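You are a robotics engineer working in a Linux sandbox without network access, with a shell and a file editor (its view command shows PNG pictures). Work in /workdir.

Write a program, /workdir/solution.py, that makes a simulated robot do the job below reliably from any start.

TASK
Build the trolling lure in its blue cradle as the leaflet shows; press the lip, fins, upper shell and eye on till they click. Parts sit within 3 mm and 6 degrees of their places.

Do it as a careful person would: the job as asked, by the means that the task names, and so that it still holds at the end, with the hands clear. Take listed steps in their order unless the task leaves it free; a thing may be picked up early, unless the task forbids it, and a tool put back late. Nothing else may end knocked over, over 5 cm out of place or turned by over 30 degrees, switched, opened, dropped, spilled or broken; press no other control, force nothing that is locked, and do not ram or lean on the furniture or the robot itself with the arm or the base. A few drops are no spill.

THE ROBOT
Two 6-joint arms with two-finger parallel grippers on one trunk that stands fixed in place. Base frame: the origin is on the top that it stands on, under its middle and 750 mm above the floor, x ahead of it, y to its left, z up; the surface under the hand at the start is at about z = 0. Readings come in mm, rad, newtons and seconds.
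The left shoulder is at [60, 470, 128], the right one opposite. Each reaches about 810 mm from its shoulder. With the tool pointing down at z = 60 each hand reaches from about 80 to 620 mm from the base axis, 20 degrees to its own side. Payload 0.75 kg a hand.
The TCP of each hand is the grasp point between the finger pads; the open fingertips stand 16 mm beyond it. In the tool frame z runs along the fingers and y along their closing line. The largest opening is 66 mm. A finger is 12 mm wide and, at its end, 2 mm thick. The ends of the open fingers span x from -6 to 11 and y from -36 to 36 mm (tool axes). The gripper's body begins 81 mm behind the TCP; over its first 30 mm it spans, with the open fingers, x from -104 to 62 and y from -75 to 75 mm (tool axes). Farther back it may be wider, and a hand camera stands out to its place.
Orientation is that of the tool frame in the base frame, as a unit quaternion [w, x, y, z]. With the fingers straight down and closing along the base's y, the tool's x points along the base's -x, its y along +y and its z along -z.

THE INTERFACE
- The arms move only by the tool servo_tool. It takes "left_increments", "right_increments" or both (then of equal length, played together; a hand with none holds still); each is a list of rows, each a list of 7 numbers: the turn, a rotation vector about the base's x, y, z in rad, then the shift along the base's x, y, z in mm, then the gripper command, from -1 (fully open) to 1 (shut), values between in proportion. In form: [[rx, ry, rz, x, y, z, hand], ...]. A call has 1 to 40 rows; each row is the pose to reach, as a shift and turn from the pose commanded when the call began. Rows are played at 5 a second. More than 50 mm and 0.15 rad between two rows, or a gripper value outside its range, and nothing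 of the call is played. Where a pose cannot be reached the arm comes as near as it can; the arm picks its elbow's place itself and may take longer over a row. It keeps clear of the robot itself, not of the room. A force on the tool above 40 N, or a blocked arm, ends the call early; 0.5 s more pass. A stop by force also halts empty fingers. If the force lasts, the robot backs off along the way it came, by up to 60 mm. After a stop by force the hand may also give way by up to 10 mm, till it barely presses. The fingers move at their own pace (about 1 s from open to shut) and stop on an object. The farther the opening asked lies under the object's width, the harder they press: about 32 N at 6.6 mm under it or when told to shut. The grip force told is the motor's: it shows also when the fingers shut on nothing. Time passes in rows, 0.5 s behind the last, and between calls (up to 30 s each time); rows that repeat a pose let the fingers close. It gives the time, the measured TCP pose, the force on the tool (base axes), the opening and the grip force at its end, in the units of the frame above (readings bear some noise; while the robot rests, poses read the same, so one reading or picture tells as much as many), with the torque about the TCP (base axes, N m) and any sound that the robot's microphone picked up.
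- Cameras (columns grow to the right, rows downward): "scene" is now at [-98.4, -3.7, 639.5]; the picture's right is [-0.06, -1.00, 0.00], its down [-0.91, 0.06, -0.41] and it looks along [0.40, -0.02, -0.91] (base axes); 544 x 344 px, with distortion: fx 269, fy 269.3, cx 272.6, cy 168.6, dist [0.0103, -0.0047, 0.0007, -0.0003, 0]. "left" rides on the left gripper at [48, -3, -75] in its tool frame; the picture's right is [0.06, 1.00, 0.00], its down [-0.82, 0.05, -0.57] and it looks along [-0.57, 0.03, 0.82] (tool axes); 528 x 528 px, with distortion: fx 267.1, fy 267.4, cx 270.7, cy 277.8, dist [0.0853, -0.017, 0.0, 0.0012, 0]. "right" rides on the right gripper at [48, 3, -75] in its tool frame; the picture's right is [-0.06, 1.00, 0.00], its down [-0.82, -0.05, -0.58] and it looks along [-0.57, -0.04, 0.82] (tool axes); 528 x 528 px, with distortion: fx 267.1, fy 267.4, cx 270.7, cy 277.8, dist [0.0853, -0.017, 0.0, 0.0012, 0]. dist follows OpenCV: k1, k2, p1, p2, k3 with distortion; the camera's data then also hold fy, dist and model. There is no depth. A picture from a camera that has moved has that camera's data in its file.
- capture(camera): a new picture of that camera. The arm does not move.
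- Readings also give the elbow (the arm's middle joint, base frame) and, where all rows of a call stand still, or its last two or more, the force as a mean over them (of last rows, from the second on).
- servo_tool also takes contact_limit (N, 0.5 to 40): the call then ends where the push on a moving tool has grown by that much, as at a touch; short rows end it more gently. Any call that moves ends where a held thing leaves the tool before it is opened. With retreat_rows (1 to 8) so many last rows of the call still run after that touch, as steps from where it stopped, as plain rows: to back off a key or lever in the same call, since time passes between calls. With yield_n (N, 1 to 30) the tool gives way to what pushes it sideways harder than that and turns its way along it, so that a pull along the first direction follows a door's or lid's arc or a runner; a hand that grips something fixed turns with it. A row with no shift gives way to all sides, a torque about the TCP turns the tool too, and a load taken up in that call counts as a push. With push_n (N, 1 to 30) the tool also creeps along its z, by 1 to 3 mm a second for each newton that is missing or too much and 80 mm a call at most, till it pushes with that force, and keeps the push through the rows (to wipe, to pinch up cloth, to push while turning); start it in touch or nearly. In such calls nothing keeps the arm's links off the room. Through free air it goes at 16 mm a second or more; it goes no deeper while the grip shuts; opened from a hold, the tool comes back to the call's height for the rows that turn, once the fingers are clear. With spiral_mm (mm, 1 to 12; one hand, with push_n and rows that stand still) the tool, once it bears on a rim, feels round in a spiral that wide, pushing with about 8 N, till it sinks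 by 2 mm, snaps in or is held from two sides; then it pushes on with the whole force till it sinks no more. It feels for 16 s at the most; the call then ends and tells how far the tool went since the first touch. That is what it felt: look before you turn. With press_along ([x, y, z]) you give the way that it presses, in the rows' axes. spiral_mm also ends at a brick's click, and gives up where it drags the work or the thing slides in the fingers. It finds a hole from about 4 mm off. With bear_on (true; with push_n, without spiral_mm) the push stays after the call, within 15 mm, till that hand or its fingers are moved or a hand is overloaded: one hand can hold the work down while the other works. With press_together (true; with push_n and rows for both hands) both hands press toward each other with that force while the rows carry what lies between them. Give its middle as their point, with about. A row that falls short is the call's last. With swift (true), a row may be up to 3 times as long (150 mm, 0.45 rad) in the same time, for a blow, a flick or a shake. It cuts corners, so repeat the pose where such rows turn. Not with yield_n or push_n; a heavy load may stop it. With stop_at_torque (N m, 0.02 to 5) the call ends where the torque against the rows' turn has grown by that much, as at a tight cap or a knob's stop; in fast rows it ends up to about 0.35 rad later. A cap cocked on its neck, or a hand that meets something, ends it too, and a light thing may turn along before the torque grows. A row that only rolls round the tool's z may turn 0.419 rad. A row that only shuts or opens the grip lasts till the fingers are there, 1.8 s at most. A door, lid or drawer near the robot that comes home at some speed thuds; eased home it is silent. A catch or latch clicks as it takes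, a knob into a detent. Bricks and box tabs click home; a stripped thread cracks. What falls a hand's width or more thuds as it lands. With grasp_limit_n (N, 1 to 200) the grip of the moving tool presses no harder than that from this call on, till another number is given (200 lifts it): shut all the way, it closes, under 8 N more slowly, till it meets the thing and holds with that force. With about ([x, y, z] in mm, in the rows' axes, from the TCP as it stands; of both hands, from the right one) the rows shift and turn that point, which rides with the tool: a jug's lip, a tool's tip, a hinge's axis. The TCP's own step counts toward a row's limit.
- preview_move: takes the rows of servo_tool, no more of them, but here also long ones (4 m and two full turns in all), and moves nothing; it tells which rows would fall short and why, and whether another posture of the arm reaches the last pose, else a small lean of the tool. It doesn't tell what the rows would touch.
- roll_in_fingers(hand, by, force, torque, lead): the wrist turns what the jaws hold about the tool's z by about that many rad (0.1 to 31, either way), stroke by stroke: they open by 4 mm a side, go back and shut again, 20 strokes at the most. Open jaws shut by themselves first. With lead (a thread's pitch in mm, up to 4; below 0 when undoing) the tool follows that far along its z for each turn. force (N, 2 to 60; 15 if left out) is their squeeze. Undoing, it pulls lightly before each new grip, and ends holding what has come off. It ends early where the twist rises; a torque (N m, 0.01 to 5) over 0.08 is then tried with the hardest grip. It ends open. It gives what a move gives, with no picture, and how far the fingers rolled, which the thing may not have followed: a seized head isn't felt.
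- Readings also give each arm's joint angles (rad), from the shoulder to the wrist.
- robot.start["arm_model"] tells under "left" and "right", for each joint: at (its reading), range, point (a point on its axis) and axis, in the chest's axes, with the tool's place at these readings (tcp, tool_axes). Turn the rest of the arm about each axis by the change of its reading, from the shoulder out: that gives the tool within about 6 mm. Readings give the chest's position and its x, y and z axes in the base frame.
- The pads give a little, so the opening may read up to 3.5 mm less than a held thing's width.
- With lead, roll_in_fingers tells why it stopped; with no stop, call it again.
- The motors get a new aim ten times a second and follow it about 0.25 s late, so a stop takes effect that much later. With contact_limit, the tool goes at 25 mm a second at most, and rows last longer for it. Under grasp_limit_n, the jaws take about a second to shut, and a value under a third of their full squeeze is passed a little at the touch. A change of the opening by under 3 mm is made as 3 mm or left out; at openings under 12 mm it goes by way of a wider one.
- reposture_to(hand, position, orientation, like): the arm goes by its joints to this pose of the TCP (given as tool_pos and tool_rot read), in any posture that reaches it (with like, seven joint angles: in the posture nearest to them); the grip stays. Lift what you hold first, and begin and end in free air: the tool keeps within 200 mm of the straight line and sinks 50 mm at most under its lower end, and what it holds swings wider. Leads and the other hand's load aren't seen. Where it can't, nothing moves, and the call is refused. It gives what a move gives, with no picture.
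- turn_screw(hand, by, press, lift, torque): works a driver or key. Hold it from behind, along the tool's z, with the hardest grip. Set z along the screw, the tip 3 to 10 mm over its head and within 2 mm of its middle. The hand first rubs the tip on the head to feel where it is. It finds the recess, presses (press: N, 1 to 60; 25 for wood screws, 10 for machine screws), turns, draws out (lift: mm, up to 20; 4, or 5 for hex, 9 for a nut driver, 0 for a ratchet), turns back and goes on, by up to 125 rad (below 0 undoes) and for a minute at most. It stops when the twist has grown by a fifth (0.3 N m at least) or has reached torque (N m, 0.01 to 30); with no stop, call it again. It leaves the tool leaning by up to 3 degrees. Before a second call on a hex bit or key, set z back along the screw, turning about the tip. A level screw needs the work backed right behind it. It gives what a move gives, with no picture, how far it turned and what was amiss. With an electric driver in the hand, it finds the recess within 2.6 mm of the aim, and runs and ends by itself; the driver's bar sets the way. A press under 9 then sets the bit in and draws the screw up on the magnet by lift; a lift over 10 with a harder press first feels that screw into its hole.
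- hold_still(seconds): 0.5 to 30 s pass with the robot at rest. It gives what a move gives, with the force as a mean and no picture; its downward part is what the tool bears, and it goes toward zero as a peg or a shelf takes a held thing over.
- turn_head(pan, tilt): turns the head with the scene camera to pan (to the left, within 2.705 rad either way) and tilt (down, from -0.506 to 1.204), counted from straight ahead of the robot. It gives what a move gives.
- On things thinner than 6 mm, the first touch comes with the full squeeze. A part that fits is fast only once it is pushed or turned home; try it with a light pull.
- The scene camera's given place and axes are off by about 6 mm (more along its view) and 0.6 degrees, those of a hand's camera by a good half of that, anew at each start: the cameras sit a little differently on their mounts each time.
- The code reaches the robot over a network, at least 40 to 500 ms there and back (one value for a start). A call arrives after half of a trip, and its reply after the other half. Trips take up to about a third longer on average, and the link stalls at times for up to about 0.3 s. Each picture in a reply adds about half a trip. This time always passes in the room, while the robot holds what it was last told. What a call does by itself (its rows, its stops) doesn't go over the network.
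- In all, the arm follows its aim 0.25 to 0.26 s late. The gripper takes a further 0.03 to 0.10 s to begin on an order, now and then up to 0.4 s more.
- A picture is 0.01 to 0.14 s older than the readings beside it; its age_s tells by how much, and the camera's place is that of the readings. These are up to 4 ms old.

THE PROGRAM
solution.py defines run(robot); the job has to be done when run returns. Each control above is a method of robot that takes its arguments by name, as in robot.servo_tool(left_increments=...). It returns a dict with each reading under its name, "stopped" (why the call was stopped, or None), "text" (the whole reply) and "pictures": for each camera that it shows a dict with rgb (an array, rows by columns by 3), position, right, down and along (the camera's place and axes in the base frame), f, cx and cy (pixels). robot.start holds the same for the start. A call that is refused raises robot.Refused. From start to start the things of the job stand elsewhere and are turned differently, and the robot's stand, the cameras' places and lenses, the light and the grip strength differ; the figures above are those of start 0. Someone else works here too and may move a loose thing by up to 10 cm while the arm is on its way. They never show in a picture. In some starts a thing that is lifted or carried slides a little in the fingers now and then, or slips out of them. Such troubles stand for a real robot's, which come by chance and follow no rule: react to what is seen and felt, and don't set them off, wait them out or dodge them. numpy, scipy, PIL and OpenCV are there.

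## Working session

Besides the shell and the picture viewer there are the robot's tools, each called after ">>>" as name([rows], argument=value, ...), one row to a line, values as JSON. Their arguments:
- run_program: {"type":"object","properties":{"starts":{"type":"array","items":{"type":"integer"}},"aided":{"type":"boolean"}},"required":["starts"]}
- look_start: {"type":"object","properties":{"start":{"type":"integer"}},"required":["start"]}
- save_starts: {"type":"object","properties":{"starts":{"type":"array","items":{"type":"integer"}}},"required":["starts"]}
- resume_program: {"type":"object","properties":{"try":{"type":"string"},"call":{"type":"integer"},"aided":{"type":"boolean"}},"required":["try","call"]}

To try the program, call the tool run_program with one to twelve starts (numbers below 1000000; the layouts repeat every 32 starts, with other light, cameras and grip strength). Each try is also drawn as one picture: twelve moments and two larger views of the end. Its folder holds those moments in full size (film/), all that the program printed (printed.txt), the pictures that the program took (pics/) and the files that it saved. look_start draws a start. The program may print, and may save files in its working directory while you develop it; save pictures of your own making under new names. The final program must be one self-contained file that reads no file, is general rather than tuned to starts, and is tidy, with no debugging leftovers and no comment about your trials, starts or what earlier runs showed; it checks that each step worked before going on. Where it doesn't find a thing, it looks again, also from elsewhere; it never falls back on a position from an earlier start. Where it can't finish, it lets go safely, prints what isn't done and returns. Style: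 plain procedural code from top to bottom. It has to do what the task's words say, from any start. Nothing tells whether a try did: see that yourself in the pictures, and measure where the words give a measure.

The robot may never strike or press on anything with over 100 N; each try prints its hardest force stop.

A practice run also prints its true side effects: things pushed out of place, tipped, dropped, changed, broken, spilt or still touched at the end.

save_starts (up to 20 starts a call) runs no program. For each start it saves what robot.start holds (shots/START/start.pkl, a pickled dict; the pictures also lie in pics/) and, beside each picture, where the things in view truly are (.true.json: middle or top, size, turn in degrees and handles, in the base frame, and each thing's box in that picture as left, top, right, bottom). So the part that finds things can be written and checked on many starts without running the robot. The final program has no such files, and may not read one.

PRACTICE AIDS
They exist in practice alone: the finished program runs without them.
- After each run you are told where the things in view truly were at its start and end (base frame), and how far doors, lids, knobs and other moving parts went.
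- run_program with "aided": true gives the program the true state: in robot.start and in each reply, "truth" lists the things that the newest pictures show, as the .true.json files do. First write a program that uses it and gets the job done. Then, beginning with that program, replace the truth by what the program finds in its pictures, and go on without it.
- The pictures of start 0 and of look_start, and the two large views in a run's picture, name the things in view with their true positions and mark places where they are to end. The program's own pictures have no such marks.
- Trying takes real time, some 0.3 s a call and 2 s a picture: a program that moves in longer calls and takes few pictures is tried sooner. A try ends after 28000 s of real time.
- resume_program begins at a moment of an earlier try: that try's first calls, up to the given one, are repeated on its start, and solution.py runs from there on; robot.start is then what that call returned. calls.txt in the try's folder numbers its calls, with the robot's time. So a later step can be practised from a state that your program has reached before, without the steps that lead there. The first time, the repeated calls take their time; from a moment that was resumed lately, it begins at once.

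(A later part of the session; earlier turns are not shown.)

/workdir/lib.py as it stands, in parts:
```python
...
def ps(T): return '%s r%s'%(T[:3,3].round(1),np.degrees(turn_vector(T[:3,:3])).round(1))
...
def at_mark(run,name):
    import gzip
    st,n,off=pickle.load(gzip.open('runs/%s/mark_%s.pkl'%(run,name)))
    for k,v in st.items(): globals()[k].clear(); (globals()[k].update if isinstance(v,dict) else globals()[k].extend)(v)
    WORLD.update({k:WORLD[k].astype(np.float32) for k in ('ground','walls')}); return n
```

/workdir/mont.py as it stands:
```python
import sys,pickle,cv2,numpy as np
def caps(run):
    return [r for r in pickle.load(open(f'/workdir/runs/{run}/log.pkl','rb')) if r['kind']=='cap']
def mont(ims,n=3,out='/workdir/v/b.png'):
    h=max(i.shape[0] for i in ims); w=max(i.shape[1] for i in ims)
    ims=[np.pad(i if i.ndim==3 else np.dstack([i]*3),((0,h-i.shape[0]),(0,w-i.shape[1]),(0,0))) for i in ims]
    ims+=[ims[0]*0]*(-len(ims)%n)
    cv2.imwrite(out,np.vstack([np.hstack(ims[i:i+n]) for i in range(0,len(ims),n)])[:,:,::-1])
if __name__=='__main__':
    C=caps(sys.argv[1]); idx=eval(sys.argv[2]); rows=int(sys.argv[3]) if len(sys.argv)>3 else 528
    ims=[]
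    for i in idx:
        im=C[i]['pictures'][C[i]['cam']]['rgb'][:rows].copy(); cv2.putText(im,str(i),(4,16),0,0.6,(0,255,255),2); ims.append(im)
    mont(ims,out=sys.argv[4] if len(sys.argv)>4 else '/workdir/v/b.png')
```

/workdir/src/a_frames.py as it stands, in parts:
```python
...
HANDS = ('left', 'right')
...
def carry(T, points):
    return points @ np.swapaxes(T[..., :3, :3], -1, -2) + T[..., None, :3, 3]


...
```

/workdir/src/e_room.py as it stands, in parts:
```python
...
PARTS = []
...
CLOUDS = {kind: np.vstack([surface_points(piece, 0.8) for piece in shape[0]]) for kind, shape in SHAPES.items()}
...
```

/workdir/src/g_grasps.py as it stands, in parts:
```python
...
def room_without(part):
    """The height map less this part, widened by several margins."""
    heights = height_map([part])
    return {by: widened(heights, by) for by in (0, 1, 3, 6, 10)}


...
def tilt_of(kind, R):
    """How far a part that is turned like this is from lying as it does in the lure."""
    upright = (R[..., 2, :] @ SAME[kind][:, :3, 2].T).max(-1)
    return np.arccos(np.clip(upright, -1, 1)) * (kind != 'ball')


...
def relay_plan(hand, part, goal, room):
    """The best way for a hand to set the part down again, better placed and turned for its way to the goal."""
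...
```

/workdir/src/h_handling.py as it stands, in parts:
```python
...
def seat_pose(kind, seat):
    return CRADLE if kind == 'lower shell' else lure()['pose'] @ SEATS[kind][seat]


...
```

```bash
cd /workdir; cat src/h_handling.py
```

```text
# ---------------------------------------------------------------- taking a part

def lure():
    return next(part for part in PARTS if part['kind'] == 'lower shell')


def views_on(part, views):
    """The views, less what the other parts hide of this one."""
    shell, centre = lure(), middle(part['kind'], part['pose'])
    if part is shell:
        return [without(view, [other for other in PARTS if other is not shell], 5) for view in views]
    others = [other for other in PARTS if other is not part and not ('shell' in other['kind'] and other['seat'] == 0)]
    return [dict(without(view, [other for other in others if (middle(other['kind'], other['pose']) - centre)
                                @ unit(view['pose'][:3, 3] - centre) > 2]), face=shell['pose']) for view in views]


def backed(T, by):
    return T @ pose((0, 0, -by))


def approach(robot, hand, T):
    """Brings the fingers to T along their own direction."""
    settle(robot, hand, backed(T, 16), within=1.0)
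    for back in (9, 4, 1):
        step_to(robot, hand, backed(T, back)[:3, 3])
    settle(robot, hand, T, within=0.5, angle=0.1)


def shut(robot, hand):
    ARMS[hand]['grip'] = 1.0
    slide(robot, hand, (0, 0, 0), hold=3, grasp_limit_n=200)


def holds(hand, width):
    return max(width - 3.6, 0.6) < ARMS[hand]['width'] < width + 1.5


def confirm(part, views):
    """Fits a lying part anew; tells whether it is still there."""
    kind, views = part['kind'], views_on(part, views)
    found = settled(kind, views, part['pose'])
    trace('confirm', part, found)
    if found['score'] < 0.7 * SURE[kind]:
        WORLD['doubted'].append((kind, middle(kind, part['pose'])))
        return False
    part['pose'] = rested(kind, views, found['pose'])
    return True


SIDE_STEPS = pose([(0, 55, -10), (0, -55, -10), (0, 35, -35), (0, -35, -35), (-25, 0, -30), (25, 0, -30), (0, 0, -40)])


def opening(plan):
    return plan['width'] + PLAY + 3 * (plan['width'] > 40)


def inspect(robot, plan):
    """Views from both sides of the planned grasp and from above it."""
    hand, T = plan['hand'], backed(plan['tool'], 28)
    aim_grip(hand, opening(plan))
    sides = T @ SIDE_STEPS
    usable = (effort(hand, sides) < 11) & (clearance(widened(height_map(), 10), sides, hand_points(hand)) > 8)
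    return [look(robot, hand) for place in [*sides[usable][:2], T] if travel(robot, hand, place)]


def take(robot, part, plan):
    """Picks a part up; tells whether the hand has it."""
    hand, T, width = plan['hand'], plan['tool'], plan['width']
    aim_grip(hand, opening(plan))
    if not is_near(tool(hand), backed(T, 28), 20, 0.2):
        travel(robot, hand, backed(T, 25))
    approach(robot, hand, T)
    trace('at', hand, T, plan['price'])
    if is_near(tool(hand), T, 4, 0.15):
        if part['kind'] == 'lip' and width > 3:
            sink(robot, hand, T[2, 3] - 2.5, 4)
        shut(robot, hand)
        if ARMS[hand]['width'] > width + 1.5:
            trace('wide', ARMS[hand]['width'])
            open_to(robot, hand, opening(plan))
            settle(robot, hand, backed(T, 1.5), within=0.4, angle=0.1)
            shut(robot, hand)
        trace('shut', ARMS[hand]['width'])
        if holds(hand, width):
            in_hand = inverse(tool(hand)) @ part['pose']
            in_hand[1, 3] = (inverse(T) @ part['pose'])[1, 3]
            part.update({'hand': hand, 'in hand': in_hand, 'as taken': in_hand, 'width': width, 'seat': None})
            move(robot, hand, shifted(tool(hand), 22 * UP), 6.0)
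        elif ARMS[hand]['width'] < 1:
            WORLD['doubted'].append((part['kind'], middle(part['kind'], part['pose'])))
    trace('lifted', hand)
    if part['hand'] and holds(hand, width):
        return True
    WORLD['failed grasps'].append(T)
    let_go(robot, hand)
    return False


def lift(robot, hand, by):
    bear(robot, hand, 0 * UP)
    move(robot, hand, shifted(tool(hand), by * UP), 5.0)


def let_go(robot, hand):
    """Opens the fingers a little and draws them off."""
    for part in PARTS:
        if part['hand'] == hand:
            part['hand'] = None
    if touches(hand):
        bear(robot, hand, -2.5 * UP)
    open_to(robot, hand, ARMS[hand]['width'] + 1.5 + LEAVE)
    T = tool(hand)
    step_to(robot, hand, backed(T, 7)[:3, 3])
    move(robot, hand, backed(T, 26), 6.0)


def put_down(robot, part, rest):
    """Sets the held part down on the mat, level if it is nearly so."""
    hand, kind = part['hand'], part['kind']
    R = levelled(kind, rest[:3, :3], RESTING[kind])
    if np.trace(R.T @ rest[:3, :3]) > 2.96:
        rest = set_on(kind, np.array([*middle(kind, rest)[:2], MAT_TOP]), R)
    T = rest @ inverse(part['in hand'])
    travel(robot, hand, shifted(T, 22 * UP))
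    if holds(hand, part['width']):
        settle(robot, hand, shifted(T, 8 * UP), within=2.0, angle=0.012 if kind == 'lip' else 0.04)
        sink(robot, hand, T[2, 3] - 1.5, 4)
    trace('down', displacement(rest, part['pose']), ARMS[hand]['force'])
    let_go(robot, hand)


# ---------------------------------------------------------------- watching the lure and the held part

def seat_pose(kind, seat):
    return CRADLE if kind == 'lower shell' else lure()['pose'] @ SEATS[kind][seat]


def place_lure(T):
    """Notes where the lure is, with all that sits in it."""
    lure()['pose'] = T
    for part in PARTS:
        if part['seat'] is not None and part is not lure():
            part['pose'] = seat_pose(part['kind'], part['seat'])


def refit(part, views, spread, others, shifts):
    """The part fitted from where it was, or from one of the other poses if that does clearly better; and its share."""
    kind, views, fits = part['kind'], views_on(part, views), []
    slid = sorted((slide_over(kind, views, T, shifts) for T in others), key=lambda tried: -tried[0])
    for start in [part['pose']] + [T for _, T in slid[:2]]:
        T, share = fit_part(kind, views, start, spread, (6, 4, 3, 2, 2) if 'shell' in kind else (4, 3, 2, 2))
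        far = np.linalg.norm(displacement(part['pose'], T).reshape(2, 3), axis=1) @ [0.4, 0.01]
        fits.append((share - 0.08 * bool(fits) - far * min(2 * fits[0][1] if fits else 1, 1), share, T))
    _, share, T = max(fits, key=lambda fit: fit[0])
    return T, share


def see_lure(views):
    """Fits the lure anew; tells whether it lies home in its cradle."""
    top = next((part for part in PARTS if part['kind'] == 'upper shell' and part['seat'] is not None), lure())
    tipped = CRADLE @ pose(R=spin(0, np.arange(-.2, .21, .05)))
    T, share = refit(top, views, [.02, .04 if top is lure() else .004, .01, 1.5, 1.5, 1.5], tipped,
                     box((0,), np.arange(-16, 17, 2), np.arange(0, 9, 2)))
    trace('lure', T, share)
    if share > 0.25:
        place_lure(T)
    off = np.abs(gap(CRADLE, lure()['pose']))
    return (off < np.array([0.02, 0.075, 0.04, 2.5, 2.5, 2]) + (top is not lure()) * np.array([.02, 0, 0, 0, 1, 4])).all()


def see_held(part, views, jolted):
    """Fits a held part anew, also where it has slid. Lead shows too faintly for a wide search, and a ball needs none."""
    kind, T = part['kind'], tool(part['hand'])
    axes = np.kron(np.eye(2), T[:3, :3])
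    spread = axes @ np.diag(np.square([.05, .06, .05, 2, .6, 2])) @ axes.T
    if kind == 'lead' and not jolted:
        fitted, share = fit_part(kind, views_on(part, views), T @ part['as taken'], spread / 40, (3, 2, 2))
    else:
        fitted, share = refit(part, views, spread, T @ pose(R=spin(1, np.arange(-.3, .31, .1))) @ part['in hand'],
                              box(np.arange(-6, 6.1), (0,), np.arange(-6, 6.1)) @ T[:3, :3].T)
    trace('held', inverse(T) @ fitted, part['in hand'], share)
    if share > 0.25 and kind != 'ball':
        in_hand = inverse(T) @ fitted
        swing = turn_vector(in_hand[:3, :3] @ part['as taken'][:3, :3].T)[1]
        if 'shell' in kind and abs(swing) > 0.07:
            # A shell may swing freely about the closing line; it then levels itself as it is set down.
            pivot = pose((0, 0, min(inverse(part['as taken'])[2, 3], 0)))
            in_hand = pivot @ pose(R=spin(1, -swing)) @ inverse(pivot) @ in_hand
            trace('swing', swing)
        part['pose'], part['in hand'] = T @ in_hand, in_hand


# ---------------------------------------------------------------- putting a part in its place

CLICKING = {'lip': (0, 4, 7), 'belly fin': (0, 0, 6), 'back fin': (0, 0, 6), 'tail fin': (0, 0, 6),
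            'upper shell': (0, 5, 18.7), 'eye': (0, 0, 9.3)}      # and where a finger presses each
# The lip enters its slot with its inner corner first, and a little outside its place.
LIP_ENTRY = pose((0, 1.0, 0), spin(0, 0.05))


def aim_pose(part, seat, height):
    """The held part's pose at this height on its way into its seat."""
    goal = seat_pose(part['kind'], seat)
    entry = goal @ LIP_ENTRY if part['kind'] == 'lip' else goal
    return shifted(nearest_same(part['kind'], part['pose'], entry), height * goal[:3, 2])


def height_over(part, seat):
    return gap(seat_pose(part['kind'], seat), part['pose'])[5]


def bring(robot, part, seat):
    """Carries the held part over its seat, with the other hand watching; tells whether it got there."""
    hand, kind, goal = part['hand'], part['kind'], seat_pose(part['kind'], seat)
    prices, T = fittings(hand, kind, goal, inverse(part['in hand'])[None], part['width'], room_without(part))
    best = (np.minimum(prices, 50 + effort(hand, T)) + 0.1 * way_to(hand, T)).argmin()
    travel(robot, hand, shifted(T[best, 0], (ENTRY[kind] + 13) * UP))
    if holds(hand, part['width']):
        watch(robot, OTHER[hand], middle(kind, goal) + 10 * UP, goal[:3, 0] * (kind == 'lip'))
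    return holds(hand, part['width'])


def line_up(robot, part, seat, jolted):
    """Lines the held part up just over its seat, by both cameras; tells whether it is there and still in the hand."""
    hand, kind = part['hand'], part['kind']
    angle = 0.008 if 'shell' in kind else 0.02 if kind == 'lip' else 0.03
    for attempt in range(5):
        views = [look(robot, side) for side in HANDS]
        if kind != 'lower shell':
            see_lure(views)
        see_held(part, views, jolted)
        aim, point = aim_pose(part, seat, ENTRY[kind] + 2.5), part['in hand'][:3, 3]
        T, miss = aim @ inverse(part['in hand']), displacement(part['pose'], aim)
        trace('miss', miss)
        if np.hypot(*miss[3:5]) < 0.6 and abs(miss[5]) < 1.5 and np.linalg.norm(miss[:3]) < 1.5 * angle:
            break
        if np.linalg.norm(miss[:3]) > angle * (1.5 if attempt else 1) and joint_room(hand, T) > -0.1:
            settle(robot, hand, shifted(T, 9 * UP), point, 9, angle)
        if part['pose'][2, 3] > aim[2, 3] + 7:
            step_to(robot, hand, aim[:3, 3] + 3 * UP, point)
        settle(robot, hand, T, point, 0.35, 4)
        if ARMS[hand]['force'][2] > 8:
            trace('bumped')
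            lift(robot, hand, 6)
            jolted = True
        if not holds(hand, part['width']):
            return False
    return is_near(part['pose'], aim, 4, 0.12)


def lower(robot, part, seat):
    """Lowers the held part into its seat, feeling for it if it lands on the rim; tells whether it went in."""
    hand, kind, point = part['hand'], part['kind'], part['in hand'][:3, 3]
    for height in (ENTRY[kind] + 0.3, ENTRY[kind] - 2):
        step_to(robot, hand, aim_pose(part, seat, height)[:3, 3], point)
    bottom = tool(hand)[2, 3] - height_over(part, seat) + LOWEST[kind]
    inside = max(ENTRY[kind] - 2.8, RELEASE[kind] + 1)
    sink(robot, hand, bottom)
    trace('low', gap(seat_pose(kind, seat), part['pose'])[3:], ARMS[hand]['force'])
    if height_over(part, seat) > inside and kind != 'lower shell':
        feel(robot, hand)
        sink(robot, hand, bottom)
        trace('felt', gap(seat_pose(kind, seat), part['pose'])[3:], ARMS[hand]['force'])
    return height_over(part, seat) < inside


def rock(robot, hand):
    """Pushes the held lure down and toward each of the cradle's stops, so that it drops between them."""
    for force in ((0, 0, -8), (0, 17, -8), (0, -17, -8), (0, 5, -8)):
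        bear(robot, hand, np.array(force, float))
        trace('rock', tool(hand)[:3, 3], ARMS[hand]['force'])


def press(robot, hand, clicks, most):
    """Presses down harder and harder, till more than so many clicks have been heard."""
    for force in range(12, most + 1, 3):
        if WORLD['clicks'] > clicks or ARMS[hand]['force'][2] < force - 1 and bear(robot, hand, -force * UP)['stopped']:
            break
        trace('press', force, tool(hand)[:3, 3], ARMS[hand]['force'].round())


def poke(robot, hand, part, clicks):
    """Presses a part that sits in its seat with the ends of the shut fingers, till it clicks."""
    T = pose(carry(part['pose'], np.array([CLICKING[part['kind']]]))[0] + 3 * UP, tool_turns((0, 10, 20)))
    across = np.abs(T[:, :3, 0] @ part['pose'][:3, 1]) * (part['kind'] == 'lip')
    T = T[(np.minimum(strain(hand, T, 2, 0, room_without(part)), 50 + effort(hand, T)) + 0.3 * way_to(hand, T)
           + 6 * across).argmin()]
    ARMS[hand]['grip'] = 1.0
    travel(robot, hand, backed(T, 22))
    approach(robot, hand, T)
    sink(robot, hand, T[2, 3] - 5)
    trace('poke', tool(hand)[:3, 3] - T[:3, 3] + 3 * UP, ARMS[hand]['force'])
    press(robot, hand, clicks, 30)
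    bear(robot, hand, 0 * UP)
    move(robot, hand, backed(T, 24), 6.0)


def put_in(robot, part, seat, clicks):
    """Puts the held part into its seat, presses it home and lets go; tells whether it may be there now."""
    hand, kind, went_in = part['hand'], part['kind'], False
    for attempt in range(4):
        if bring(robot, part, seat) and line_up(robot, part, seat, attempt > 0):
            went_in = lower(robot, part, seat) or WORLD['clicks'] > clicks
        if went_in or not holds(hand, part['width']):
            break
        lift(robot, hand, 10)
    if not holds(hand, part['width']):
        trace('LOST', part)
        went_in = 'shell' not in kind and np.hypot(*gap(seat_pose(kind, seat), part['pose'])[3:5]) < 8
    elif not went_in:
        room = room_without(part)
        put_down(robot, part, best_rest(hand, part, part['in hand'], part['width'], free_spots(part, [hand], room[0]), room)[1])
    elif kind == 'lower shell':
        rock(robot, hand)
    elif kind in CLICKING:
        if kind == 'lip' and WORLD['clicks'] == clicks:
            inward = seat_pose(kind, seat) @ pose((0, -0.7, height_over(part, seat)))
            step_to(robot, hand, inward[:3, 3], part['in hand'][:3, 3])
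        press(robot, hand, clicks, 24)
    if part['hand']:
        let_go(robot, hand)
    if went_in:
        part['seat'], part['pose'] = seat, seat_pose(kind, seat)
    return went_in


def reseat(robot):
    """Takes the lure by its sides, where it rides on one of the cradle's stops, and rocks it in."""
    T = lure()['pose'] @ np.array([row[0] for row in GRASPS['lower shell']])
    _, hand, best = min((price, hand, best) for hand in HANDS
                        for best, price in enumerate(effort(hand, T) + 0.1 * way_to(hand, T) + 0.02 * T[:, 1, 3]))
    aim_grip(hand, 66)
    travel(robot, hand, backed(T[best], 35))
    approach(robot, hand, T[best])
    goal = CRADLE @ inverse(lure()['pose']) @ tool(hand)
    shut(robot, hand)
    if holds(hand, 54):
        if np.linalg.norm(gap(CRADLE, lure()['pose'])[3:5]) > 2:
            settle(robot, hand, shifted(goal, 8 * UP), within=0.6)
        sink(robot, hand, goal[2, 3])
        rock(robot, hand)
        place_lure(CRADLE)
    let_go(robot, hand)
    watch(robot, OTHER[hand], CRADLE[:3, 3])


def lure_is_home(robot):
    """Looks whether the lure lies home in its cradle, and puts that right; gives the views that show it so, if any."""
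    for _ in range(4):
        views = [look(robot, hand) for hand in HANDS]
        if see_lure(views):
            return views
        trace('reseat')
        reseat(robot)
    return []


def sits(part, views):
    """Whether the views show a part in its seat. The seats' own rims must not pass for a ball or a swivel's barrel."""
    kind, T = part['kind'], part['pose']
    views = [view for view in views_on(part, views) if in_sight(view, carry(T, CLOUDS[kind][::20])).mean() > 0.4]
    if kind == 'ball':
        T, glint = by_shine(views, T)
        share = glint * outshines(views, T[:3, 3], (4,)) * is_near(T, part['pose'], 4, 1)
    else:
        views = [without(view, [{'kind': 'ball', 'pose': T}] * (kind == 'swivel'), 8) for view in views]
        T, share = fit_part(kind, views, T, [.02] * 3 + [.5, .5, .7], (3, 2, 2))
    trace('seat', displacement(part['pose'], T), share, len(views))
    return share > 0.3
```

```bash
cd /workdir; cat src/i_job.py; cat res.py build.py exp.py; cat ta.py
```

```text
# ---------------------------------------------------------------- looking round

# Where the left hand takes its first pictures: place, turn about z and lean. The right one mirrors them.
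FIRST_LOOKS = [(-10, 200, 135, 0, 0), (-30, 140, 115, -70, 0), (-40, 230, 95, 60, 0), (40, 160, 85, -130, 0),
               (-60, 210, 80, 0, 20)]
SURVEY = [(-100, 30), (70, 30), (70, 130), (-100, 130), (-100, 230), (70, 230), (70, 330), (-100, 330)]


def look_at(robot, hand, place, distance, along=-UP):
    """A list with a view of a place, or an empty one if the hand cannot see it."""
    T = viewpoint(hand, place, distance, along)
    return [look(robot, hand)] if T is not None and travel(robot, hand, T) else []


def survey(robot):
    """Finds the kit, calibrates the arms on it and finds the parts; tells whether there is a kit."""
    meet_arms(robot)
    mat = find_mat(robot.start['pictures']['scene'])
    for pan in (0.0, 0.2, -0.2):
        if mat is None:
            note_reply(robot.turn_head(pan=pan, tilt=1.15))
            mat = find_mat(robot.capture(camera='scene')['pictures']['scene'])
    if mat is None:
        return False
    for hand in HANDS:
        ARMS[hand]['base'] = inverse(mat)
    map_room(inverse(mat))
    for hand in HANDS:
        park(robot, hand)
    views = []
    for hand, side in zip(HANDS, (1, -1)):
        own = []
        for x, y, z, yaw, lean in FIRST_LOOKS:
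            T = pose((x, side * y, z), spin(2, np.radians(side * yaw)) @ spin(1, np.radians(lean)) @ DOWN)
            if joint_room(hand, T) > 0 and travel(robot, hand, T):
                own.append(look(robot, hand))
        for x, y in SURVEY:
            own += look_at(robot, hand, (x, side * y, MAT_TOP), 200)
        park(robot, hand)
        for width in (66, 20):
            open_to(robot, hand, width)
            slide(robot, hand, (0, 0, 0), hold=2)
            measure_fingers(look(robot, hand), hand)
        ARMS[hand]['grip'] = -1.0
        learn_grey(hand, own)
        views += own
    leaflet = find_leaflet(views)
    if leaflet is not None:
        map_room(inverse(mat), leaflet @ pose((-4, 0, 0)), LEAFLET_HALF + 15)
    find_parts(views)
    find_parts(views, thorough=True)
    return True


def nearer_hand(place):
    return min(HANDS, key=lambda hand: np.linalg.norm(shoulder(hand) - place))


def look_round(robot, place, distance):
    """Views of a place from two sides."""
    return [view for side in (-0.3, 0.3) for view in look_at(robot, nearer_hand(place), place, distance, (0, side, -1))]


def sweep(robot, kind, places, views):
    """Looks at these places too; tells whether that shows a missing part of this kind round them."""
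    before = missing()[kind]
    if len(places) > 1:
        views += [view for place in places for view in look_at(robot, nearer_hand(place), place, 150 + RADII[kind])]
    for thorough in (False, True):
        find_parts(views, places[:, :2].mean(0), np.ptp(places[:, :2], axis=0) / 2 + 90, [kind], thorough)
        trace('search', kind, len(views), thorough, missing())
        if missing().get(kind, 0) < before:
            return True
    return False


def search(robot, kind, last, widely=True, views=()):
    """Looks for a missing part: round the pose that it last had, then all over the table."""
    before, views, rounds = len(PARTS), list(views), []
    if last is not None:
        place = np.array([*middle(kind, last)[:2], floor_at(middle(kind, last)) + 6])
        views += look_round(robot, place, 150 + RADII[kind])
        near = best_views(views, place)
        accept([settled(kind, near, T, True) for T in [last] + tried_at(kind, near, place, True)], 1.4)
        rounds = [place[None], place + box((-60, 60), (-60, 60), 0)]
    rounds += [box(np.arange(-150, 130, 90), np.arange(0, 400, 95) * side, MAT_TOP) for side in (1, -1) if widely]
    if len(PARTS) == before and not any(sweep(robot, kind, places, views) for places in rounds) and widely:
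        find_parts(views, wanted=[kind], least=0.7)
    return len(PARTS) > before


# ---------------------------------------------------------------- the job

ORDER = ('lower shell', 'lead', 'brass', 'ball', 'swivel', 'lip', 'belly fin', 'back fin', 'tail fin', 'upper shell', 'eye')


def forget(part):
    """Takes a part off the list of those whose place is known; gives the pose that it last had."""
    PARTS[:] = [other for other in PARTS if other is not part]
    return part['pose']


def in_seat(robot, part, views):
    """Whether a part is in its seat. Where that is not to be seen, it is looked for everywhere else."""
    kind = part['kind']
    if sits(part, views) or sits(part, look_round(robot, middle(kind, part['pose']), 125 + RADII[kind])):
        return True
    if search(robot, kind, forget(part)):
        found = PARTS[-1]['pose']
        trace('strayed', PARTS[-1], displacement(nearest_same(kind, found, part['pose']), found))
        if not is_near(found, nearest_same(kind, found, part['pose']), 2.5, 0.12):
            return False
        PARTS.pop()
    PARTS.append(part)
    return True


def finish(robot, hand, part, clicks, content):
    """Checks a part that was let go in its seat, and presses it home if it is still to click; tells whether it is done.

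    If content, a part that sits but will not click is left for the upper shell to press home."""
    for attempt in range(3):
        views = lure_is_home(robot)
        if part is lure():
            return bool(views)
        if WORLD['clicks'] > clicks:
            return True
        if not in_seat(robot, part, views):
            return False
        if part['kind'] not in CLICKING:
            return True
        if attempt < 2:
            poke(robot, hand, part, clicks)
    trace('unclicked')
    return content


def assemble(robot, kind, seat):
    """One step of the leaflet; tells whether it worked."""
    last, patience, clicks = None, 9, WORLD['clicks']
    if kind in ORDER[-2:]:
        clicks = sum(part['kind'] in CLICKING and part['seat'] is not None for part in PARTS)
    for attempt in range(12):
        if not any(part['kind'] == kind and part['seat'] is None for part in PARTS) and not search(robot, kind, last):
            return False
        goal, views = seat_pose(kind, seat), []
        plan, part = min(((plan_for(part, goal, patience), part) for part in PARTS
                          if part['kind'] == kind and part['seat'] is None), key=lambda pair: pair[0]['price'])
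        trace('plan', plan['hand'], part, plan['rest'] is not None, plan['price'])
        if np.isfinite(plan['price']):
            views, planned = inspect(robot, plan), part['pose']
        if views and confirm(part, views):
            again, views = plan_for(part, goal, patience, [plan['hand']]), []
            if not np.isfinite(again['price']) and not is_near(planned, part['pose'], 3, 0.1):
                continue
            plan = again if np.isfinite(again['price']) else dict(plan, tool=part['pose'] @ inverse(planned) @ plan['tool'])
            if take(robot, part, plan):
                if plan['rest'] is not None:
                    put_down(robot, part, plan['rest'])
                    patience += 6
                elif put_in(robot, part, seat, clicks):
                    if finish(robot, plan['hand'], part, clicks, attempt > 1 + 4 * (kind in ORDER[-2:])):
                        return True
                    part['seat'] = None
                    continue
        last = forget(part)
        search(robot, kind, last, False, views)
    return False


def all_inside(robot):
    """Looks, before the lure is closed, whether all its loose parts are still in their seats."""
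    views = [view for y in (65, -20) for view in look_round(robot, CRADLE[:3, 3] + [0, y, 0], 140)]
    return all([in_seat(robot, part, best_views(views, part['pose'][:3, 3], 3)) for part in list(PARTS)
                if part['kind'] in ('lead', 'brass', 'ball', 'swivel')])


def open_steps():
    return [(kind, seat) for kind in ORDER for seat in range(len(SEATS.get(kind, [0])))
            if not any(part['kind'] == kind and part['seat'] == seat for part in PARTS)]


def run(robot):
    if survey(robot):
        for _ in range(30):
            if not open_steps():
                break
            kind, seat = open_steps()[0]
            if (kind != 'upper shell' or all_inside(robot)) and not assemble(robot, kind, seat):
                break
        for hand in HANDS:
            park(robot, hand)
    print('Not done: ' + ', '.join(kind for kind, _ in open_steps()) if open_steps() else 'The lure is built.')
# python3 res.py run_start mark lastkind lastseat : exp for resuming; prints the call
import sys,re,gzip,pickle,os
run,kind,seat=sys.argv[1],sys.argv[2],int(sys.argv[3]); last=(sys.argv[4],int(sys.argv[5])) if len(sys.argv)>4 else (kind,seat)
s=open('exp.py').read(); s=s[:s.index('def experiment')]+"def experiment(robot):\n    restore(%r, %r); steps(robot, %r, %r)\n"%(run,kind+str(seat),(kind,seat),last)
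open('exp_res.py','w').write(s); os.system('python3 build.py exp_res.py')
print('call',pickle.load(gzip.open('runs/%s/mark_%s%d.pkl'%(run,kind,seat)))[1])
import glob,sys
def source(): return ''.join(open(f).read() for f in sorted(glob.glob('/workdir/src/*.py')))
if __name__=='__main__':
    if len(sys.argv)>1:   # dev: python3 build.py exp.py
        open('/workdir/solution.py','w').write(source()+'\n\n'+open('/workdir/harness.py').read()+'\n\n'+open(sys.argv[1]).read())
    else: open('/workdir/solution.py','w').write(source())
    compile(open('/workdir/solution.py').read(),'solution.py','exec')
import traceback
def report(kind, seat):
    part = [p for p in PARTS if p['kind'] == kind and p['seat'] == seat]
    if not part or not LOG['truth']: return
    t, s = true_at(kind, middle(kind, part[0]['pose'])), true_at('lower shell', np.zeros(3))
    trace('TRUE', t and (t['centre'].round(1), t['yaw'], t['tilt']), s and (s['centre'].round(1), s['yaw'], s['tilt']))
def steps(robot, first=('lower shell', 0), last=None):
    todo = [(kind, seat) for kind in ORDER for seat in range(len(SEATS.get(kind, [0])))]
    for kind, seat in todo[todo.index(first):todo.index(last) + 1 if last else None]:
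        LOG['tag'] = (kind, seat); trace('=====', kind, seat); mark('%s%d' % (kind, seat))
        try:
            if kind == 'upper shell' and not all_inside(robot):
                print('RECHECK', open_steps()[:-2], end='; ')
                for st in open_steps()[:-2]: assemble(robot, *st); report(*st)
            ok = assemble(robot, kind, seat); report(kind, seat)
        except Exception as e:
            ok = False; open('errors.txt', 'a').write(traceback.format_exc()); print('EXC', repr(e)[:60], end='; ')
            for p in held_parts(): p['hand'] = None
        if not ok: print(kind, 'FAILED', end='; ')
        save()
        if not ok and kind == 'lower shell': return
    for h in HANDS: park(robot, h)
def experiment(robot):
    LOG['tag'] = 'survey'
    survey(robot); mark('cal'); print('missing', missing())
    steps(robot)
exec(open('lib.py').read())
print(at_mark('024_start45','lip0')); part=[p for p in PARTS if p['kind']=='lip'][0]; print(ps(part['pose']),part['pose'][2,:3], carry(part['pose'],CLOUDS['lip'])[:,2].min())
room=room_without(part); poses,widths,prices=(np.array(c) for c in zip(*TURNING['lip']))
for h in HANDS:
    T=(part['pose']@SAME['lip'][:,None]@poses).reshape(-1,4,4)
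    print(h,effort(h,T).round(0),'\n up',effort(h,shifted(T,25*UP)).round(0),'\n z',T[:,2,2],'\n body',clearance(room[10],T,BODY).round(),'\n fing',clearance(room[0],T,finger_points(47.5)).round(1),clearance(room[0],T,finger_points(58.5)).round(1))
for h in HANDS:
    p=relay_plan(h,part,seat_pose('lip',0),room); print(h,p['price'],p.get('width'),'tool' in p and (ps(p['tool']),p['tool'][:3,2],ps(p['rest']),tilt_of('lip',p['rest'][:3,:3])))
```

```bash
cd /workdir; cat > ta.py <<'E'
exec(open('lib.py').read())
print(at_mark('024_start45','lip0')); part=[p for p in PARTS if p['kind']=='lip'][0]; print(ps(part['pose']),part['pose'][2,:3], carry(part['pose'],CLOUDS['lip'])[:,2].min())
room=room_without(part)
for h in HANDS:
    p=relay_plan(h,part,seat_pose('lip',0),room); print(h,p['price'],p.get('width'),'tool' in p and (ps(p['tool']),p['tool'][:3,2],ps(p['rest']),tilt_of('lip',p['rest'][:3,:3])))
E
python3 ta.py; cat harness.py sm.py lib.py hv.py vw.py
```

```text
546
[ 34.7 -83.1  11.6] r[-75.7  65.1  75.8] [-1.  0. -0.] 10.047583847745727
left 7.600554960032785 49.5 ('[ 11.  -91.9  13.6] r[ 97.8 114.3 -31.1]', array([ 0.09, -0.57, -0.82]), '[ 56.6 138.4  27.7] r[  15.7    9.1 -119.2]', np.float64(0.26179938779914935))
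right 4.385635265672485 49.5 ('[  9.5 -81.8  13.6] r[ -98.  -114.2  -30.6]', array([-0.09,  0.57, -0.82]), '[65.6 35.4 28. ] r[172.5  46.2  -7.5]', np.float64(0.0872664625997176))
import gzip, pickle, time, glob, os
np.set_printoptions(precision=2, suppress=True, linewidth=190)
LOG = {'calls': [], 'views': [], 'truth': None, 'n': 0, 't': 0, 'marks': []}
class Rec:
    def __init__(s, r):
        s.r = r; s.start = r.start; s.Refused = r.Refused; LOG['truth'] = r.start.get('truth'); LOG['truth0'] = LOG['truth']
        LOG['all'] = {}
    def __getattr__(s, name):
        f = getattr(s.r, name)
        def call(**k):
            rep = f(**k); LOG['n'] += 1; LOG['t'] = rep.get('t', LOG['t']); LOG['last'] = rep
            extra = {a: b for a, b in rep.items() if not a.startswith(('left', 'right', 'chest', 'head', 'text', 'truth', 'pictures', 'taken', 'stops so far', 'stopped in')) and a != 't' and b is not None}
            if extra: trace('reply', *[str(b)[:75] for b in extra.values()])
            if rep.get('truth'): LOG['truth'] = rep['truth']
            LOG['calls'].append((LOG['n'], name, {a: (b if not a.endswith('increments') else (a[0], len(b), b[-1])) for a, b in k.items()},
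                                 {a: b for a, b in rep.items() if a not in ('pictures', 'truth')}))
            return rep
        return call
_look = look
def look(robot, hand, *a, **k):
    v = _look(robot, hand, *a, **k)
    LOG['views'].append(dict({a: b for a, b in v.items() if not (isinstance(b, np.ndarray) and b.size > 1000)}, n=LOG['n'], truth=LOG['truth'], tag=LOG.get('tag'),
                             tools={h: tool(h) for h in HANDS}, widths={h: ARMS[h]['width'] for h in HANDS}, qs={h: ARMS[h]['q'] for h in HANDS},
                             parts=[dict(p) for p in PARTS]))
    os.makedirs('views', exist_ok=True); cv2.imwrite('views/%d.png' % LOG['n'], v['rgb'][:, :, ::-1], [cv2.IMWRITE_PNG_COMPRESSION, 1])
    return v
STATE = ('ARMS', 'PARTS', 'WORLD')
def slim(): return dict(ARMS=ARMS, PARTS=PARTS, WORLD={k: (v.astype(np.float16) if k in ('ground', 'walls') else v) for k, v in WORLD.items()})
def fat():
    for k in ('ground', 'walls'): WORLD[k] = WORLD[k].astype(np.float32)
    for a in ARMS.values(): a.setdefault('refused', []); a.setdefault('mount pull', a['mount certainty'] @ a.get('mount error', np.zeros(6)))
def save():
    LOG.pop('last', None)
    pickle.dump((LOG, slim()), open('log.pkl', 'wb'))
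def mark(name):
    pickle.dump((slim(), LOG['n'], LOG.get('offset')), gzip.open('mark_%s.pkl' % name, 'wb', 1))
    trace('MARK', name, round(LOG['t']))
def restore(run, name):
    st, LOG['n'], LOG['offset'] = pickle.load(gzip.open('/workdir/runs/%s/mark_%s.pkl' % (run, name), 'rb'))
    for k, v in st.items(): globals()[k].clear(); (globals()[k].update if isinstance(v, dict) else globals()[k].extend)(v)
    fat()
def truth(name=None):
    if LOG.get('offset') is None:
        LOG['offset'] = np.array([t for t in LOG['truth0'] if t['name'] == 'upper lure shell'][0]['centre']) - [100, -140, 30]
    return [dict(t, centre=np.array(t['centre']) - LOG['offset']) for t in LOG['truth'] if name is None or name in t['name']]
def down(x, y, z, yaw=0, pitch=0, roll=0):
    return pose((x, y, z), spin(2, np.radians(yaw)) @ spin(1, np.radians(pitch)) @ spin(0, np.radians(roll)) @ DOWN)
def run(robot):
    robot = Rec(robot); t0 = time.time()
    try: experiment(robot)
    finally:
        save(); print('calls', LOG['n'], 'pics', len(LOG['views']), 'sim t', round(LOG['t']), 'real', round(time.time() - t0), 'cpu', round(time.process_time()))
def txt(r,h):
    skip=('left_','right_','left j','right j','chest','head','t:','truth')
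    return 'w%.1f g%.0f F%s | '%(r[h+'_gripper_width'],r[h+'_grasp_force'],np.round(r[h+'_ft_force']))+' '.join(l for l in r['text'].split('\n') if not l.startswith(skip))[:420]
def ps(T): return '%s r%s'%(T[:3,3].round(1),np.degrees(turn_vector(T[:3,:3])).round(1))
def tt(name): return ['%s y%d t%d'%(t['centre'].astype(int),t['yaw'],t['tilt']) for t in truth(name)]

def fmt(x):
    if isinstance(x, dict) and 'kind' in x: return '%s@%s s%.2f' % (x['kind'], middle(x['kind'], x['pose']).round(1), x['score'])
    if isinstance(x, np.ndarray) and x.shape == (4, 4): return ps(x)
    if isinstance(x, np.ndarray) and x.shape == (6,): return '%s r%s' % (x[3:].round(1), np.degrees(x[:3]).round(1))
    if isinstance(x, float): return '%.2f' % x
    return str(x)
def trace(what, *a):
    if what == 'at': a = (a[0], gap(a[1], tool(a[0])), 'lean %d' % np.degrees(np.arccos(-a[1][2, 2])), a[2])
    if what == 'lifted': a = (ARMS[a[0]]['width'],)
    if what == 'held': a = (displacement(a[1], a[0]), a[2])
    line = '%d %s %s' % (LOG['n'], what, ' '.join(fmt(x) for x in a))
    open('trace.txt', 'a').write(' '.join(line.split()) + '\n')
def true_at(kind, c):
    t = [t for t in truth() if KIND.get(t['name']) == kind]
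    return min(t, key=lambda t: np.linalg.norm(t['centre'] - c)) if t else None
KIND={'lower lure shell':'lower shell','upper lure shell':'upper shell','lead ballast weight':'lead','brass ballast weight':'brass','rattle ball':'ball','hook swivel':'swivel','diving lip':'lip','tail fin':'tail fin','back fin':'back fin','belly fin':'belly fin','lure eye':'eye'}
def restore_at(robot, run, n):
    L, st = pickle.load(open('/workdir/runs/%s/log.pkl' % run, 'rb'))
    for k, v in st.items(): globals()[k].clear(); (globals()[k].update if isinstance(v, dict) else globals()[k].extend)(v)
    PARTS[:] = [d for d in L['views'] if d['n'] <= n][-1]['parts']
    LOG['n'], LOG['offset'] = n, L.get('offset')
    r = [c[3] for c in L['calls'] if c[0] <= n and 't' in c[3]][-1]
    for h in HANDS:
        inc = [c[2][h + '_increments'] for c in L['calls'] if c[0] <= n and h + '_increments' in c[2]][-1]
        ARMS[h].update(grip=inc[2][6], slack=np.zeros(6), q=backward(h, read_pose(r, h)))
    fat()
    note_reply(r)
import sys,glob,re
# sm.py run [kinds regex] [only-odd]: one line per step
pat=sys.argv[2] if len(sys.argv)>2 else '.'
odd=len(sys.argv)>3
for f in sorted(glob.glob('/workdir/runs/%s*/trace.txt'%sys.argv[1])):
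    s=open(f).read(); name=f.split('/')[-2].split('start')[1]
    for blk in re.split(r'(?m)^(?=\d+ =====)',s)[1:]:
        L=[l.split(' ',2) for l in blk.strip().split('\n')]
        if not re.search(pat,L[0][2]): continue
        o=[name,L[0][0],L[0][2]+':']; cnt={}
        for i,l in enumerate(L[1:],1):
            w=l[1]; a=l[2] if len(l)>2 else ''; nx=L[i+1][1] if i+1<len(L) else ''; cnt[w]=cnt.get(w,0)+1
            num=re.findall(r'-?\d+\.?\d*(?:e-?\d+)?|inf',a)
            if w=='plan': o.append(a[0].upper()+('r' if 'True' in a else '')+num[-1][:3])
            elif w=='lifted': o.append('w'+num[0][:-1]+'@'+l[0])
            elif w=='miss': o.append('m') if o[-1][0]!='m' else o.append(o.pop()+'m')
            elif w=='low': o.append('h%.1f'%float(num[2]))
            elif w=='felt': o.append('f%.1f'%float(num[2]))
            elif w=='reply': o.append('<'+a.replace('the force on the tool passed i','F').replace('the held thing left the tool','LEFT').replace(' ','')[:14]+'>')
            elif w=='press' and nx!='press': o.append('p'+num[0])
            elif w=='seat': o.append('s'+num[6][1:]); cnt['lowseat']=cnt.get('lowseat',0)+(float(num[6])<.36)
            elif w=='search': o.append('S') if o[-1][0]!='S' else o.append(o.pop()+'S')
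            elif w=='confirm': 
                if float(num[-1])<.33: o.append('c'+num[-1][1:])
            elif w=='poke': o.append('POKE%.1f'%float(num[2]))
            elif w=='TRUE': o.append('T'+re.sub(r'array|[()\[\] ]|\.0|\.(?=[,\]])','',a.split(') (')[0]))
            elif w not in('low','held','lure','watch','at','MARK','press','rock','shut','rested'): o.append('{'+w+' '+a[:40]+'}')
        if odd and cnt.get('plan')==1 and cnt.get('low')==1 and not cnt.get('lowseat') and not any(k in cnt for k in('felt','poke','search','reseat','LOST','bumped','wide','strayed')) and cnt.get('miss',0)<4: continue
        print(' '.join(o))
import glob,pickle,time,sys,os,json
for _f in sorted(glob.glob('/workdir/src/*.py')): exec(compile(open(_f).read(),_f,'exec'))
from mont import mont
np.set_printoptions(precision=2,suppress=True,linewidth=190)
def dots(view,P,s=1,im=None,c=(0,255,255),gamma=1):
    if im is None: im=cv2.resize((255*(view['rgb']/255.)**gamma).astype(np.uint8),None,fx=s,fy=s,interpolation=cv2.INTER_CUBIC)
    for u in project(view,np.asarray(P,float)):
        if (np.abs(u)<900).all(): cv2.circle(im,tuple(((u+.5)*s-.5).round().astype(int)),1 if s>1 else 0,c,-1)
    return im
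def load(run):
    LOG,st=pickle.load(open(glob.glob(f'/workdir/runs/{run}*/log.pkl')[0],'rb'))
    for k,v in st.items():
        if k in globals(): globals()[k].clear(); (globals()[k].update if isinstance(v,dict) else globals()[k].extend)(v)
    WORLD.update({k:WORLD[k].astype(np.float32) for k in ('ground','walls') if k in WORLD}); WORLD.setdefault('clicks',0); WORLD.setdefault('doubted',[]); WORLD.setdefault('failed grasps',[])
    for a in ARMS.values(): a.setdefault('refused',[]); a.setdefault('mount pull',a['mount certainty']@a.get('mount error',np.zeros(6)))
    for d in LOG['views']: d['dir']=glob.glob(f'/workdir/runs/{run}*/')[0]
    return LOG
def view_of(d):
    rgb=cv2.imdecode(d['jpg'],1) if 'jpg' in d else np.ascontiguousarray(cv2.imread(d['dir']+'views/%d.png'%d['n'])[:,:,::-1]); v=dict(d); v.update(glint=make_view(dict(rgb=rgb,f=1,cx=0,cy=0),None)['glint'],rgb=rgb,free=np.ones(rgb.shape[:2],np.uint8),smooth=cv2.GaussianBlur(rgb.astype(np.uint16)*64,(0,0),0.7))
    mask_fingers(v,d['widths'][d['hand']]); o=OTHER[d['hand']]
    for b in hand_blocks(d['widths'][o]): blot(v['free'],v,carry(d['tools'][o],b),5)
    return v
def label(im,t):
    im=np.ascontiguousarray(im); cv2.putText(im,str(t),(4,16),0,0.55,(0,255,255),2); return im
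def down(x, y, z, yaw=0, pitch=0, roll=0):
    return pose((x, y, z), spin(2, np.radians(yaw)) @ spin(1, np.radians(pitch)) @ spin(0, np.radians(roll)) @ DOWN)
def rect(v,T,a0,a1,b0,b1,s,grid=10,gamma=.6):
    """ortho onto plane z=0 of frame T; a=T.x to the right, b=T.y up"""
    a=np.arange(a0,a1,1/s); b=np.arange(b1,b0,-1/s); A,B=np.meshgrid(a,b); P=carry(T,np.stack([A,B,0*A],-1).reshape(-1,3))
    uv=project(v,P).reshape(*A.shape,2).astype(np.float32); im=cv2.remap((255*(v['rgb']/255.)**gamma).astype(np.uint8),uv,None,cv2.INTER_CUBIC)
    if grid: gridon(im,a0,a1,b0,b1,s,grid)
    return im
def gridon(im,a0,a1,b0,b1,s,grid):
    for x in np.arange(np.ceil(a0/grid)*grid,a1,grid):
        cv2.putText(im,str(int(x)),(int((x-a0)*s)-8,10),0,.38,(0,255,255),1)
        for y in np.arange(np.ceil(b0/grid)*grid,b1,grid): cv2.circle(im,(int(round((x-a0)*s)),int(round((b1-y)*s))),1,(0,255,255),-1)
    for y in np.arange(np.ceil(b0/grid)*grid,b1,grid): cv2.putText(im,str(int(y)),(0,int((b1-y)*s)+4),0,.38,(0,255,255),1)
def crop(v,kind,T,r=None,size=300,gamma=.7,also=()):
    P=np.vstack(SHAPES[kind][0]); uv=project(v,carry(T,P)); c=(uv.max(0)+uv.min(0))/2; r=r or max((uv.max(0)-uv.min(0)).max()*.62,22); s=size/2/r
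    im=cv2.warpAffine((255*(v['rgb']/255.)**gamma).astype(np.uint8),np.array([[s,0,size/2-s*c[0]],[0,s,size/2-s*c[1]]]),(size,size),flags=cv2.INTER_CUBIC)
    for k,TT,col in [(kind,T,(0,255,255))]+[(a,b,(255,0,255)) for a,b in also]:
        for u in silhouette(k,v,TT)[1]: cv2.circle(im,tuple(((u-c)*s+size/2).round().astype(int).clip(-999,999)),1,col,-1)
    return im
def ps(T): return '%s r%s'%(T[:3,3].round(1),np.degrees(turn_vector(T[:3,:3])).round(1))
KIND={'lower lure shell':'lower shell','upper lure shell':'upper shell','lead ballast weight':'lead','brass ballast weight':'brass','rattle ball':'ball','hook swivel':'swivel','diving lip':'lip','tail fin':'tail fin','back fin':'back fin','belly fin':'belly fin','lure eye':'eye'}
def survey(s):
    L=load('01[67]_start%d'%s); off=np.array([t for t in L['truth0'] if t['name']=='upper lure shell'][0]['centre'])-[100,-140,30]
    th=[]
    for d in L['views'][::-1]:
        for t in d['truth']:
            c=np.array(t['centre'])-off
            if t['name'] in KIND and not any(k==KIND[t['name']] and (np.linalg.norm(c-p)<4 or k not in('lead','brass','ball','swivel')) for k,p,_ in th): th.append((KIND[t['name']],c,t))
    return [view_of(d) for d in L['views'] if d['tag']!='fingers'],th

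def trace(*a): pass
def at_mark(run,name):
    import gzip
    st,n,off=pickle.load(gzip.open('runs/%s/mark_%s.pkl'%(run,name)))
    for k,v in st.items(): globals()[k].clear(); (globals()[k].update if isinstance(v,dict) else globals()[k].extend)(v)
    WORLD.update({k:WORLD[k].astype(np.float32) for k in ('ground','walls')}); return n
# hv.py size mm run.start:call[:count] ... crops round the held part (or the part of the tag) at the last looks before call, with the pose fitted from them
exec(open('lib.py').read())
size=int(sys.argv[1]); R=float(sys.argv[2]); ims=[]
for a in sys.argv[3:]:
    run,n,*c=a.split(':'); L=load(run.replace('.','_start')); V=[d for d in L['views'] if d['n']<=int(n)][-int(c[0] if c else 2):]
    for d in V:
        v=view_of(d); PARTS[:]=d['parts']
        held=[p for p in PARTS if p['hand']]
        cand=[p for p in PARTS if p['kind']==d['tag'][0]] or [p for e in L['views'] if e['n']<=d['n'] for p in e['parts'] if p['kind']==d['tag'][0]][-1:]
        p=(held or [min(cand,key=lambda p:np.linalg.norm(p['pose'][:3,3]-d['tools'][d['hand']][:3,3]))])[0]
        top=([q for q in PARTS if q['kind']=='upper shell' and q['seat']==0] or [lure()])[0]
        r=R*267/np.linalg.norm(v['pose'][:3,3]-p['pose'][:3,3])
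        ims.append(label(crop(views_on(p,[v])[0],p['kind'],p['pose'],r=r,size=size,also=[(top['kind'],top['pose'])]*(top is not p)),'%s:%d %s'%(run[-2:],d['n'],d['hand'][0])))
mont(ims,1560//size)
# vw.py size run.start:call[:count] ... whole pictures
exec(open('lib.py').read())
size=int(sys.argv[1]); ims=[]
for a in sys.argv[2:]:
    run,n,*c=a.split(':'); L=load(run.replace('.','_start')); V=[d for d in L['views'] if d['n']>=int(n)][:int(c[0] if c else 1)]
    for d in V: ims.append(label(cv2.resize((255*(view_of(d)['rgb']/255.)**.75).astype(np.uint8),(size,size),interpolation=cv2.INTER_AREA),'%s:%d %s'%(run[-2:],d['n'],d['hand'][0])))
mont(ims,1560//size)
```

>>> resume_program(try="024_start45", call=546, aided=true)

```text
start 45: the program ran to its end; ended at 1618 s after 353 calls; force stops 0; side effects: none; picture: runs/025_start45/film.png
truly, at the start (base frame, mm): lower lure shell middle [368.0, 129.0, 24.0], turned -90.0 degrees; lead ballast weight middle [314.0, 237.0, 21.0], turned -151.0 degrees; lead ballast weight middle [270.0, 250.0, 21.0], turned 74.0 degrees; brass ballast weight middle [272.0, 307.0, 20.0], turned -163.0 degrees; brass ballast weight middle [210.0, 319.0, 10.0], turned 164.0 degrees; rattle ball middle [275.0, 131.0, 16.0], turned -91.0 degrees; rattle ball middle [259.0, 44.0, 16.0], turned -151.0 degrees; hook swivel middle [290.0, 88.0, 23.0], turned -90.0 degrees; hook swivel middle [290.0, 26.0, 23.0], turned -90.0 degrees; hook swivel middle [290.0, -36.0, 23.0], turned -90.0 degrees; diving lip middle [278.0, -87.0, 12.0], turned 9.0 degrees; tail fin middle [163.0, -257.0, 24.0], turned -90.0 degrees; back fin middle [238.0, -261.0, 24.0], turned -90.0 degrees; belly fin middle [175.0, -176.0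, 14.0], turned -66.0 degrees; upper lure shell middle [368.0, -140.0, 30.0], turned -90.0 degrees; lure eye middle [267.0, -349.0, 7.0], turned -123.0 degrees
truly, at the end (base frame, mm): lower lure shell middle [196.0, 1.0, 37.0], turned -90.0 degrees; lead ballast weight middle [187.0, 42.0, 45.0], turned 180.0 degrees; rattle ball middle [206.0, 11.0, 46.0], turned -57.0 degrees; rattle ball middle [206.0, 37.0, 45.0], turned -62.0 degrees; rattle ball middle [206.0, 63.0, 45.0], turned 145.0 degrees; hook swivel middle [173.0, 66.0, 44.0], turned 179.0 degrees; hook swivel middle [198.0, 104.0, 43.0], turned 90.0 degrees; hook swivel middle [179.0, -50.0, 47.0], turned -179.0 degrees; diving lip middle [168.0, 107.0, 42.0], turned -10.0 degrees; tail fin middle [163.0, -257.0, 24.0], turned -90.0 degrees; back fin middle [238.0, -261.0, 24.0], turned -90.0 degrees; belly fin middle [175.0, -176.0, 14.0], turned -66.0 degrees; upper lure shell middle [368.0, -140.0, 30.0], turned -90.0 degrees; lure eye middle [267.0, -349.0, 7.0], turned -123.0 degrees; paint box middle [349.0, -690.0, 8.0], turned -175.0 degrees; steel parts dish middle [529.0, 600.0, 21.0], turned 90.0 degrees
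calls 899 pics 54 sim t 1618 real 667 cpu 20
```

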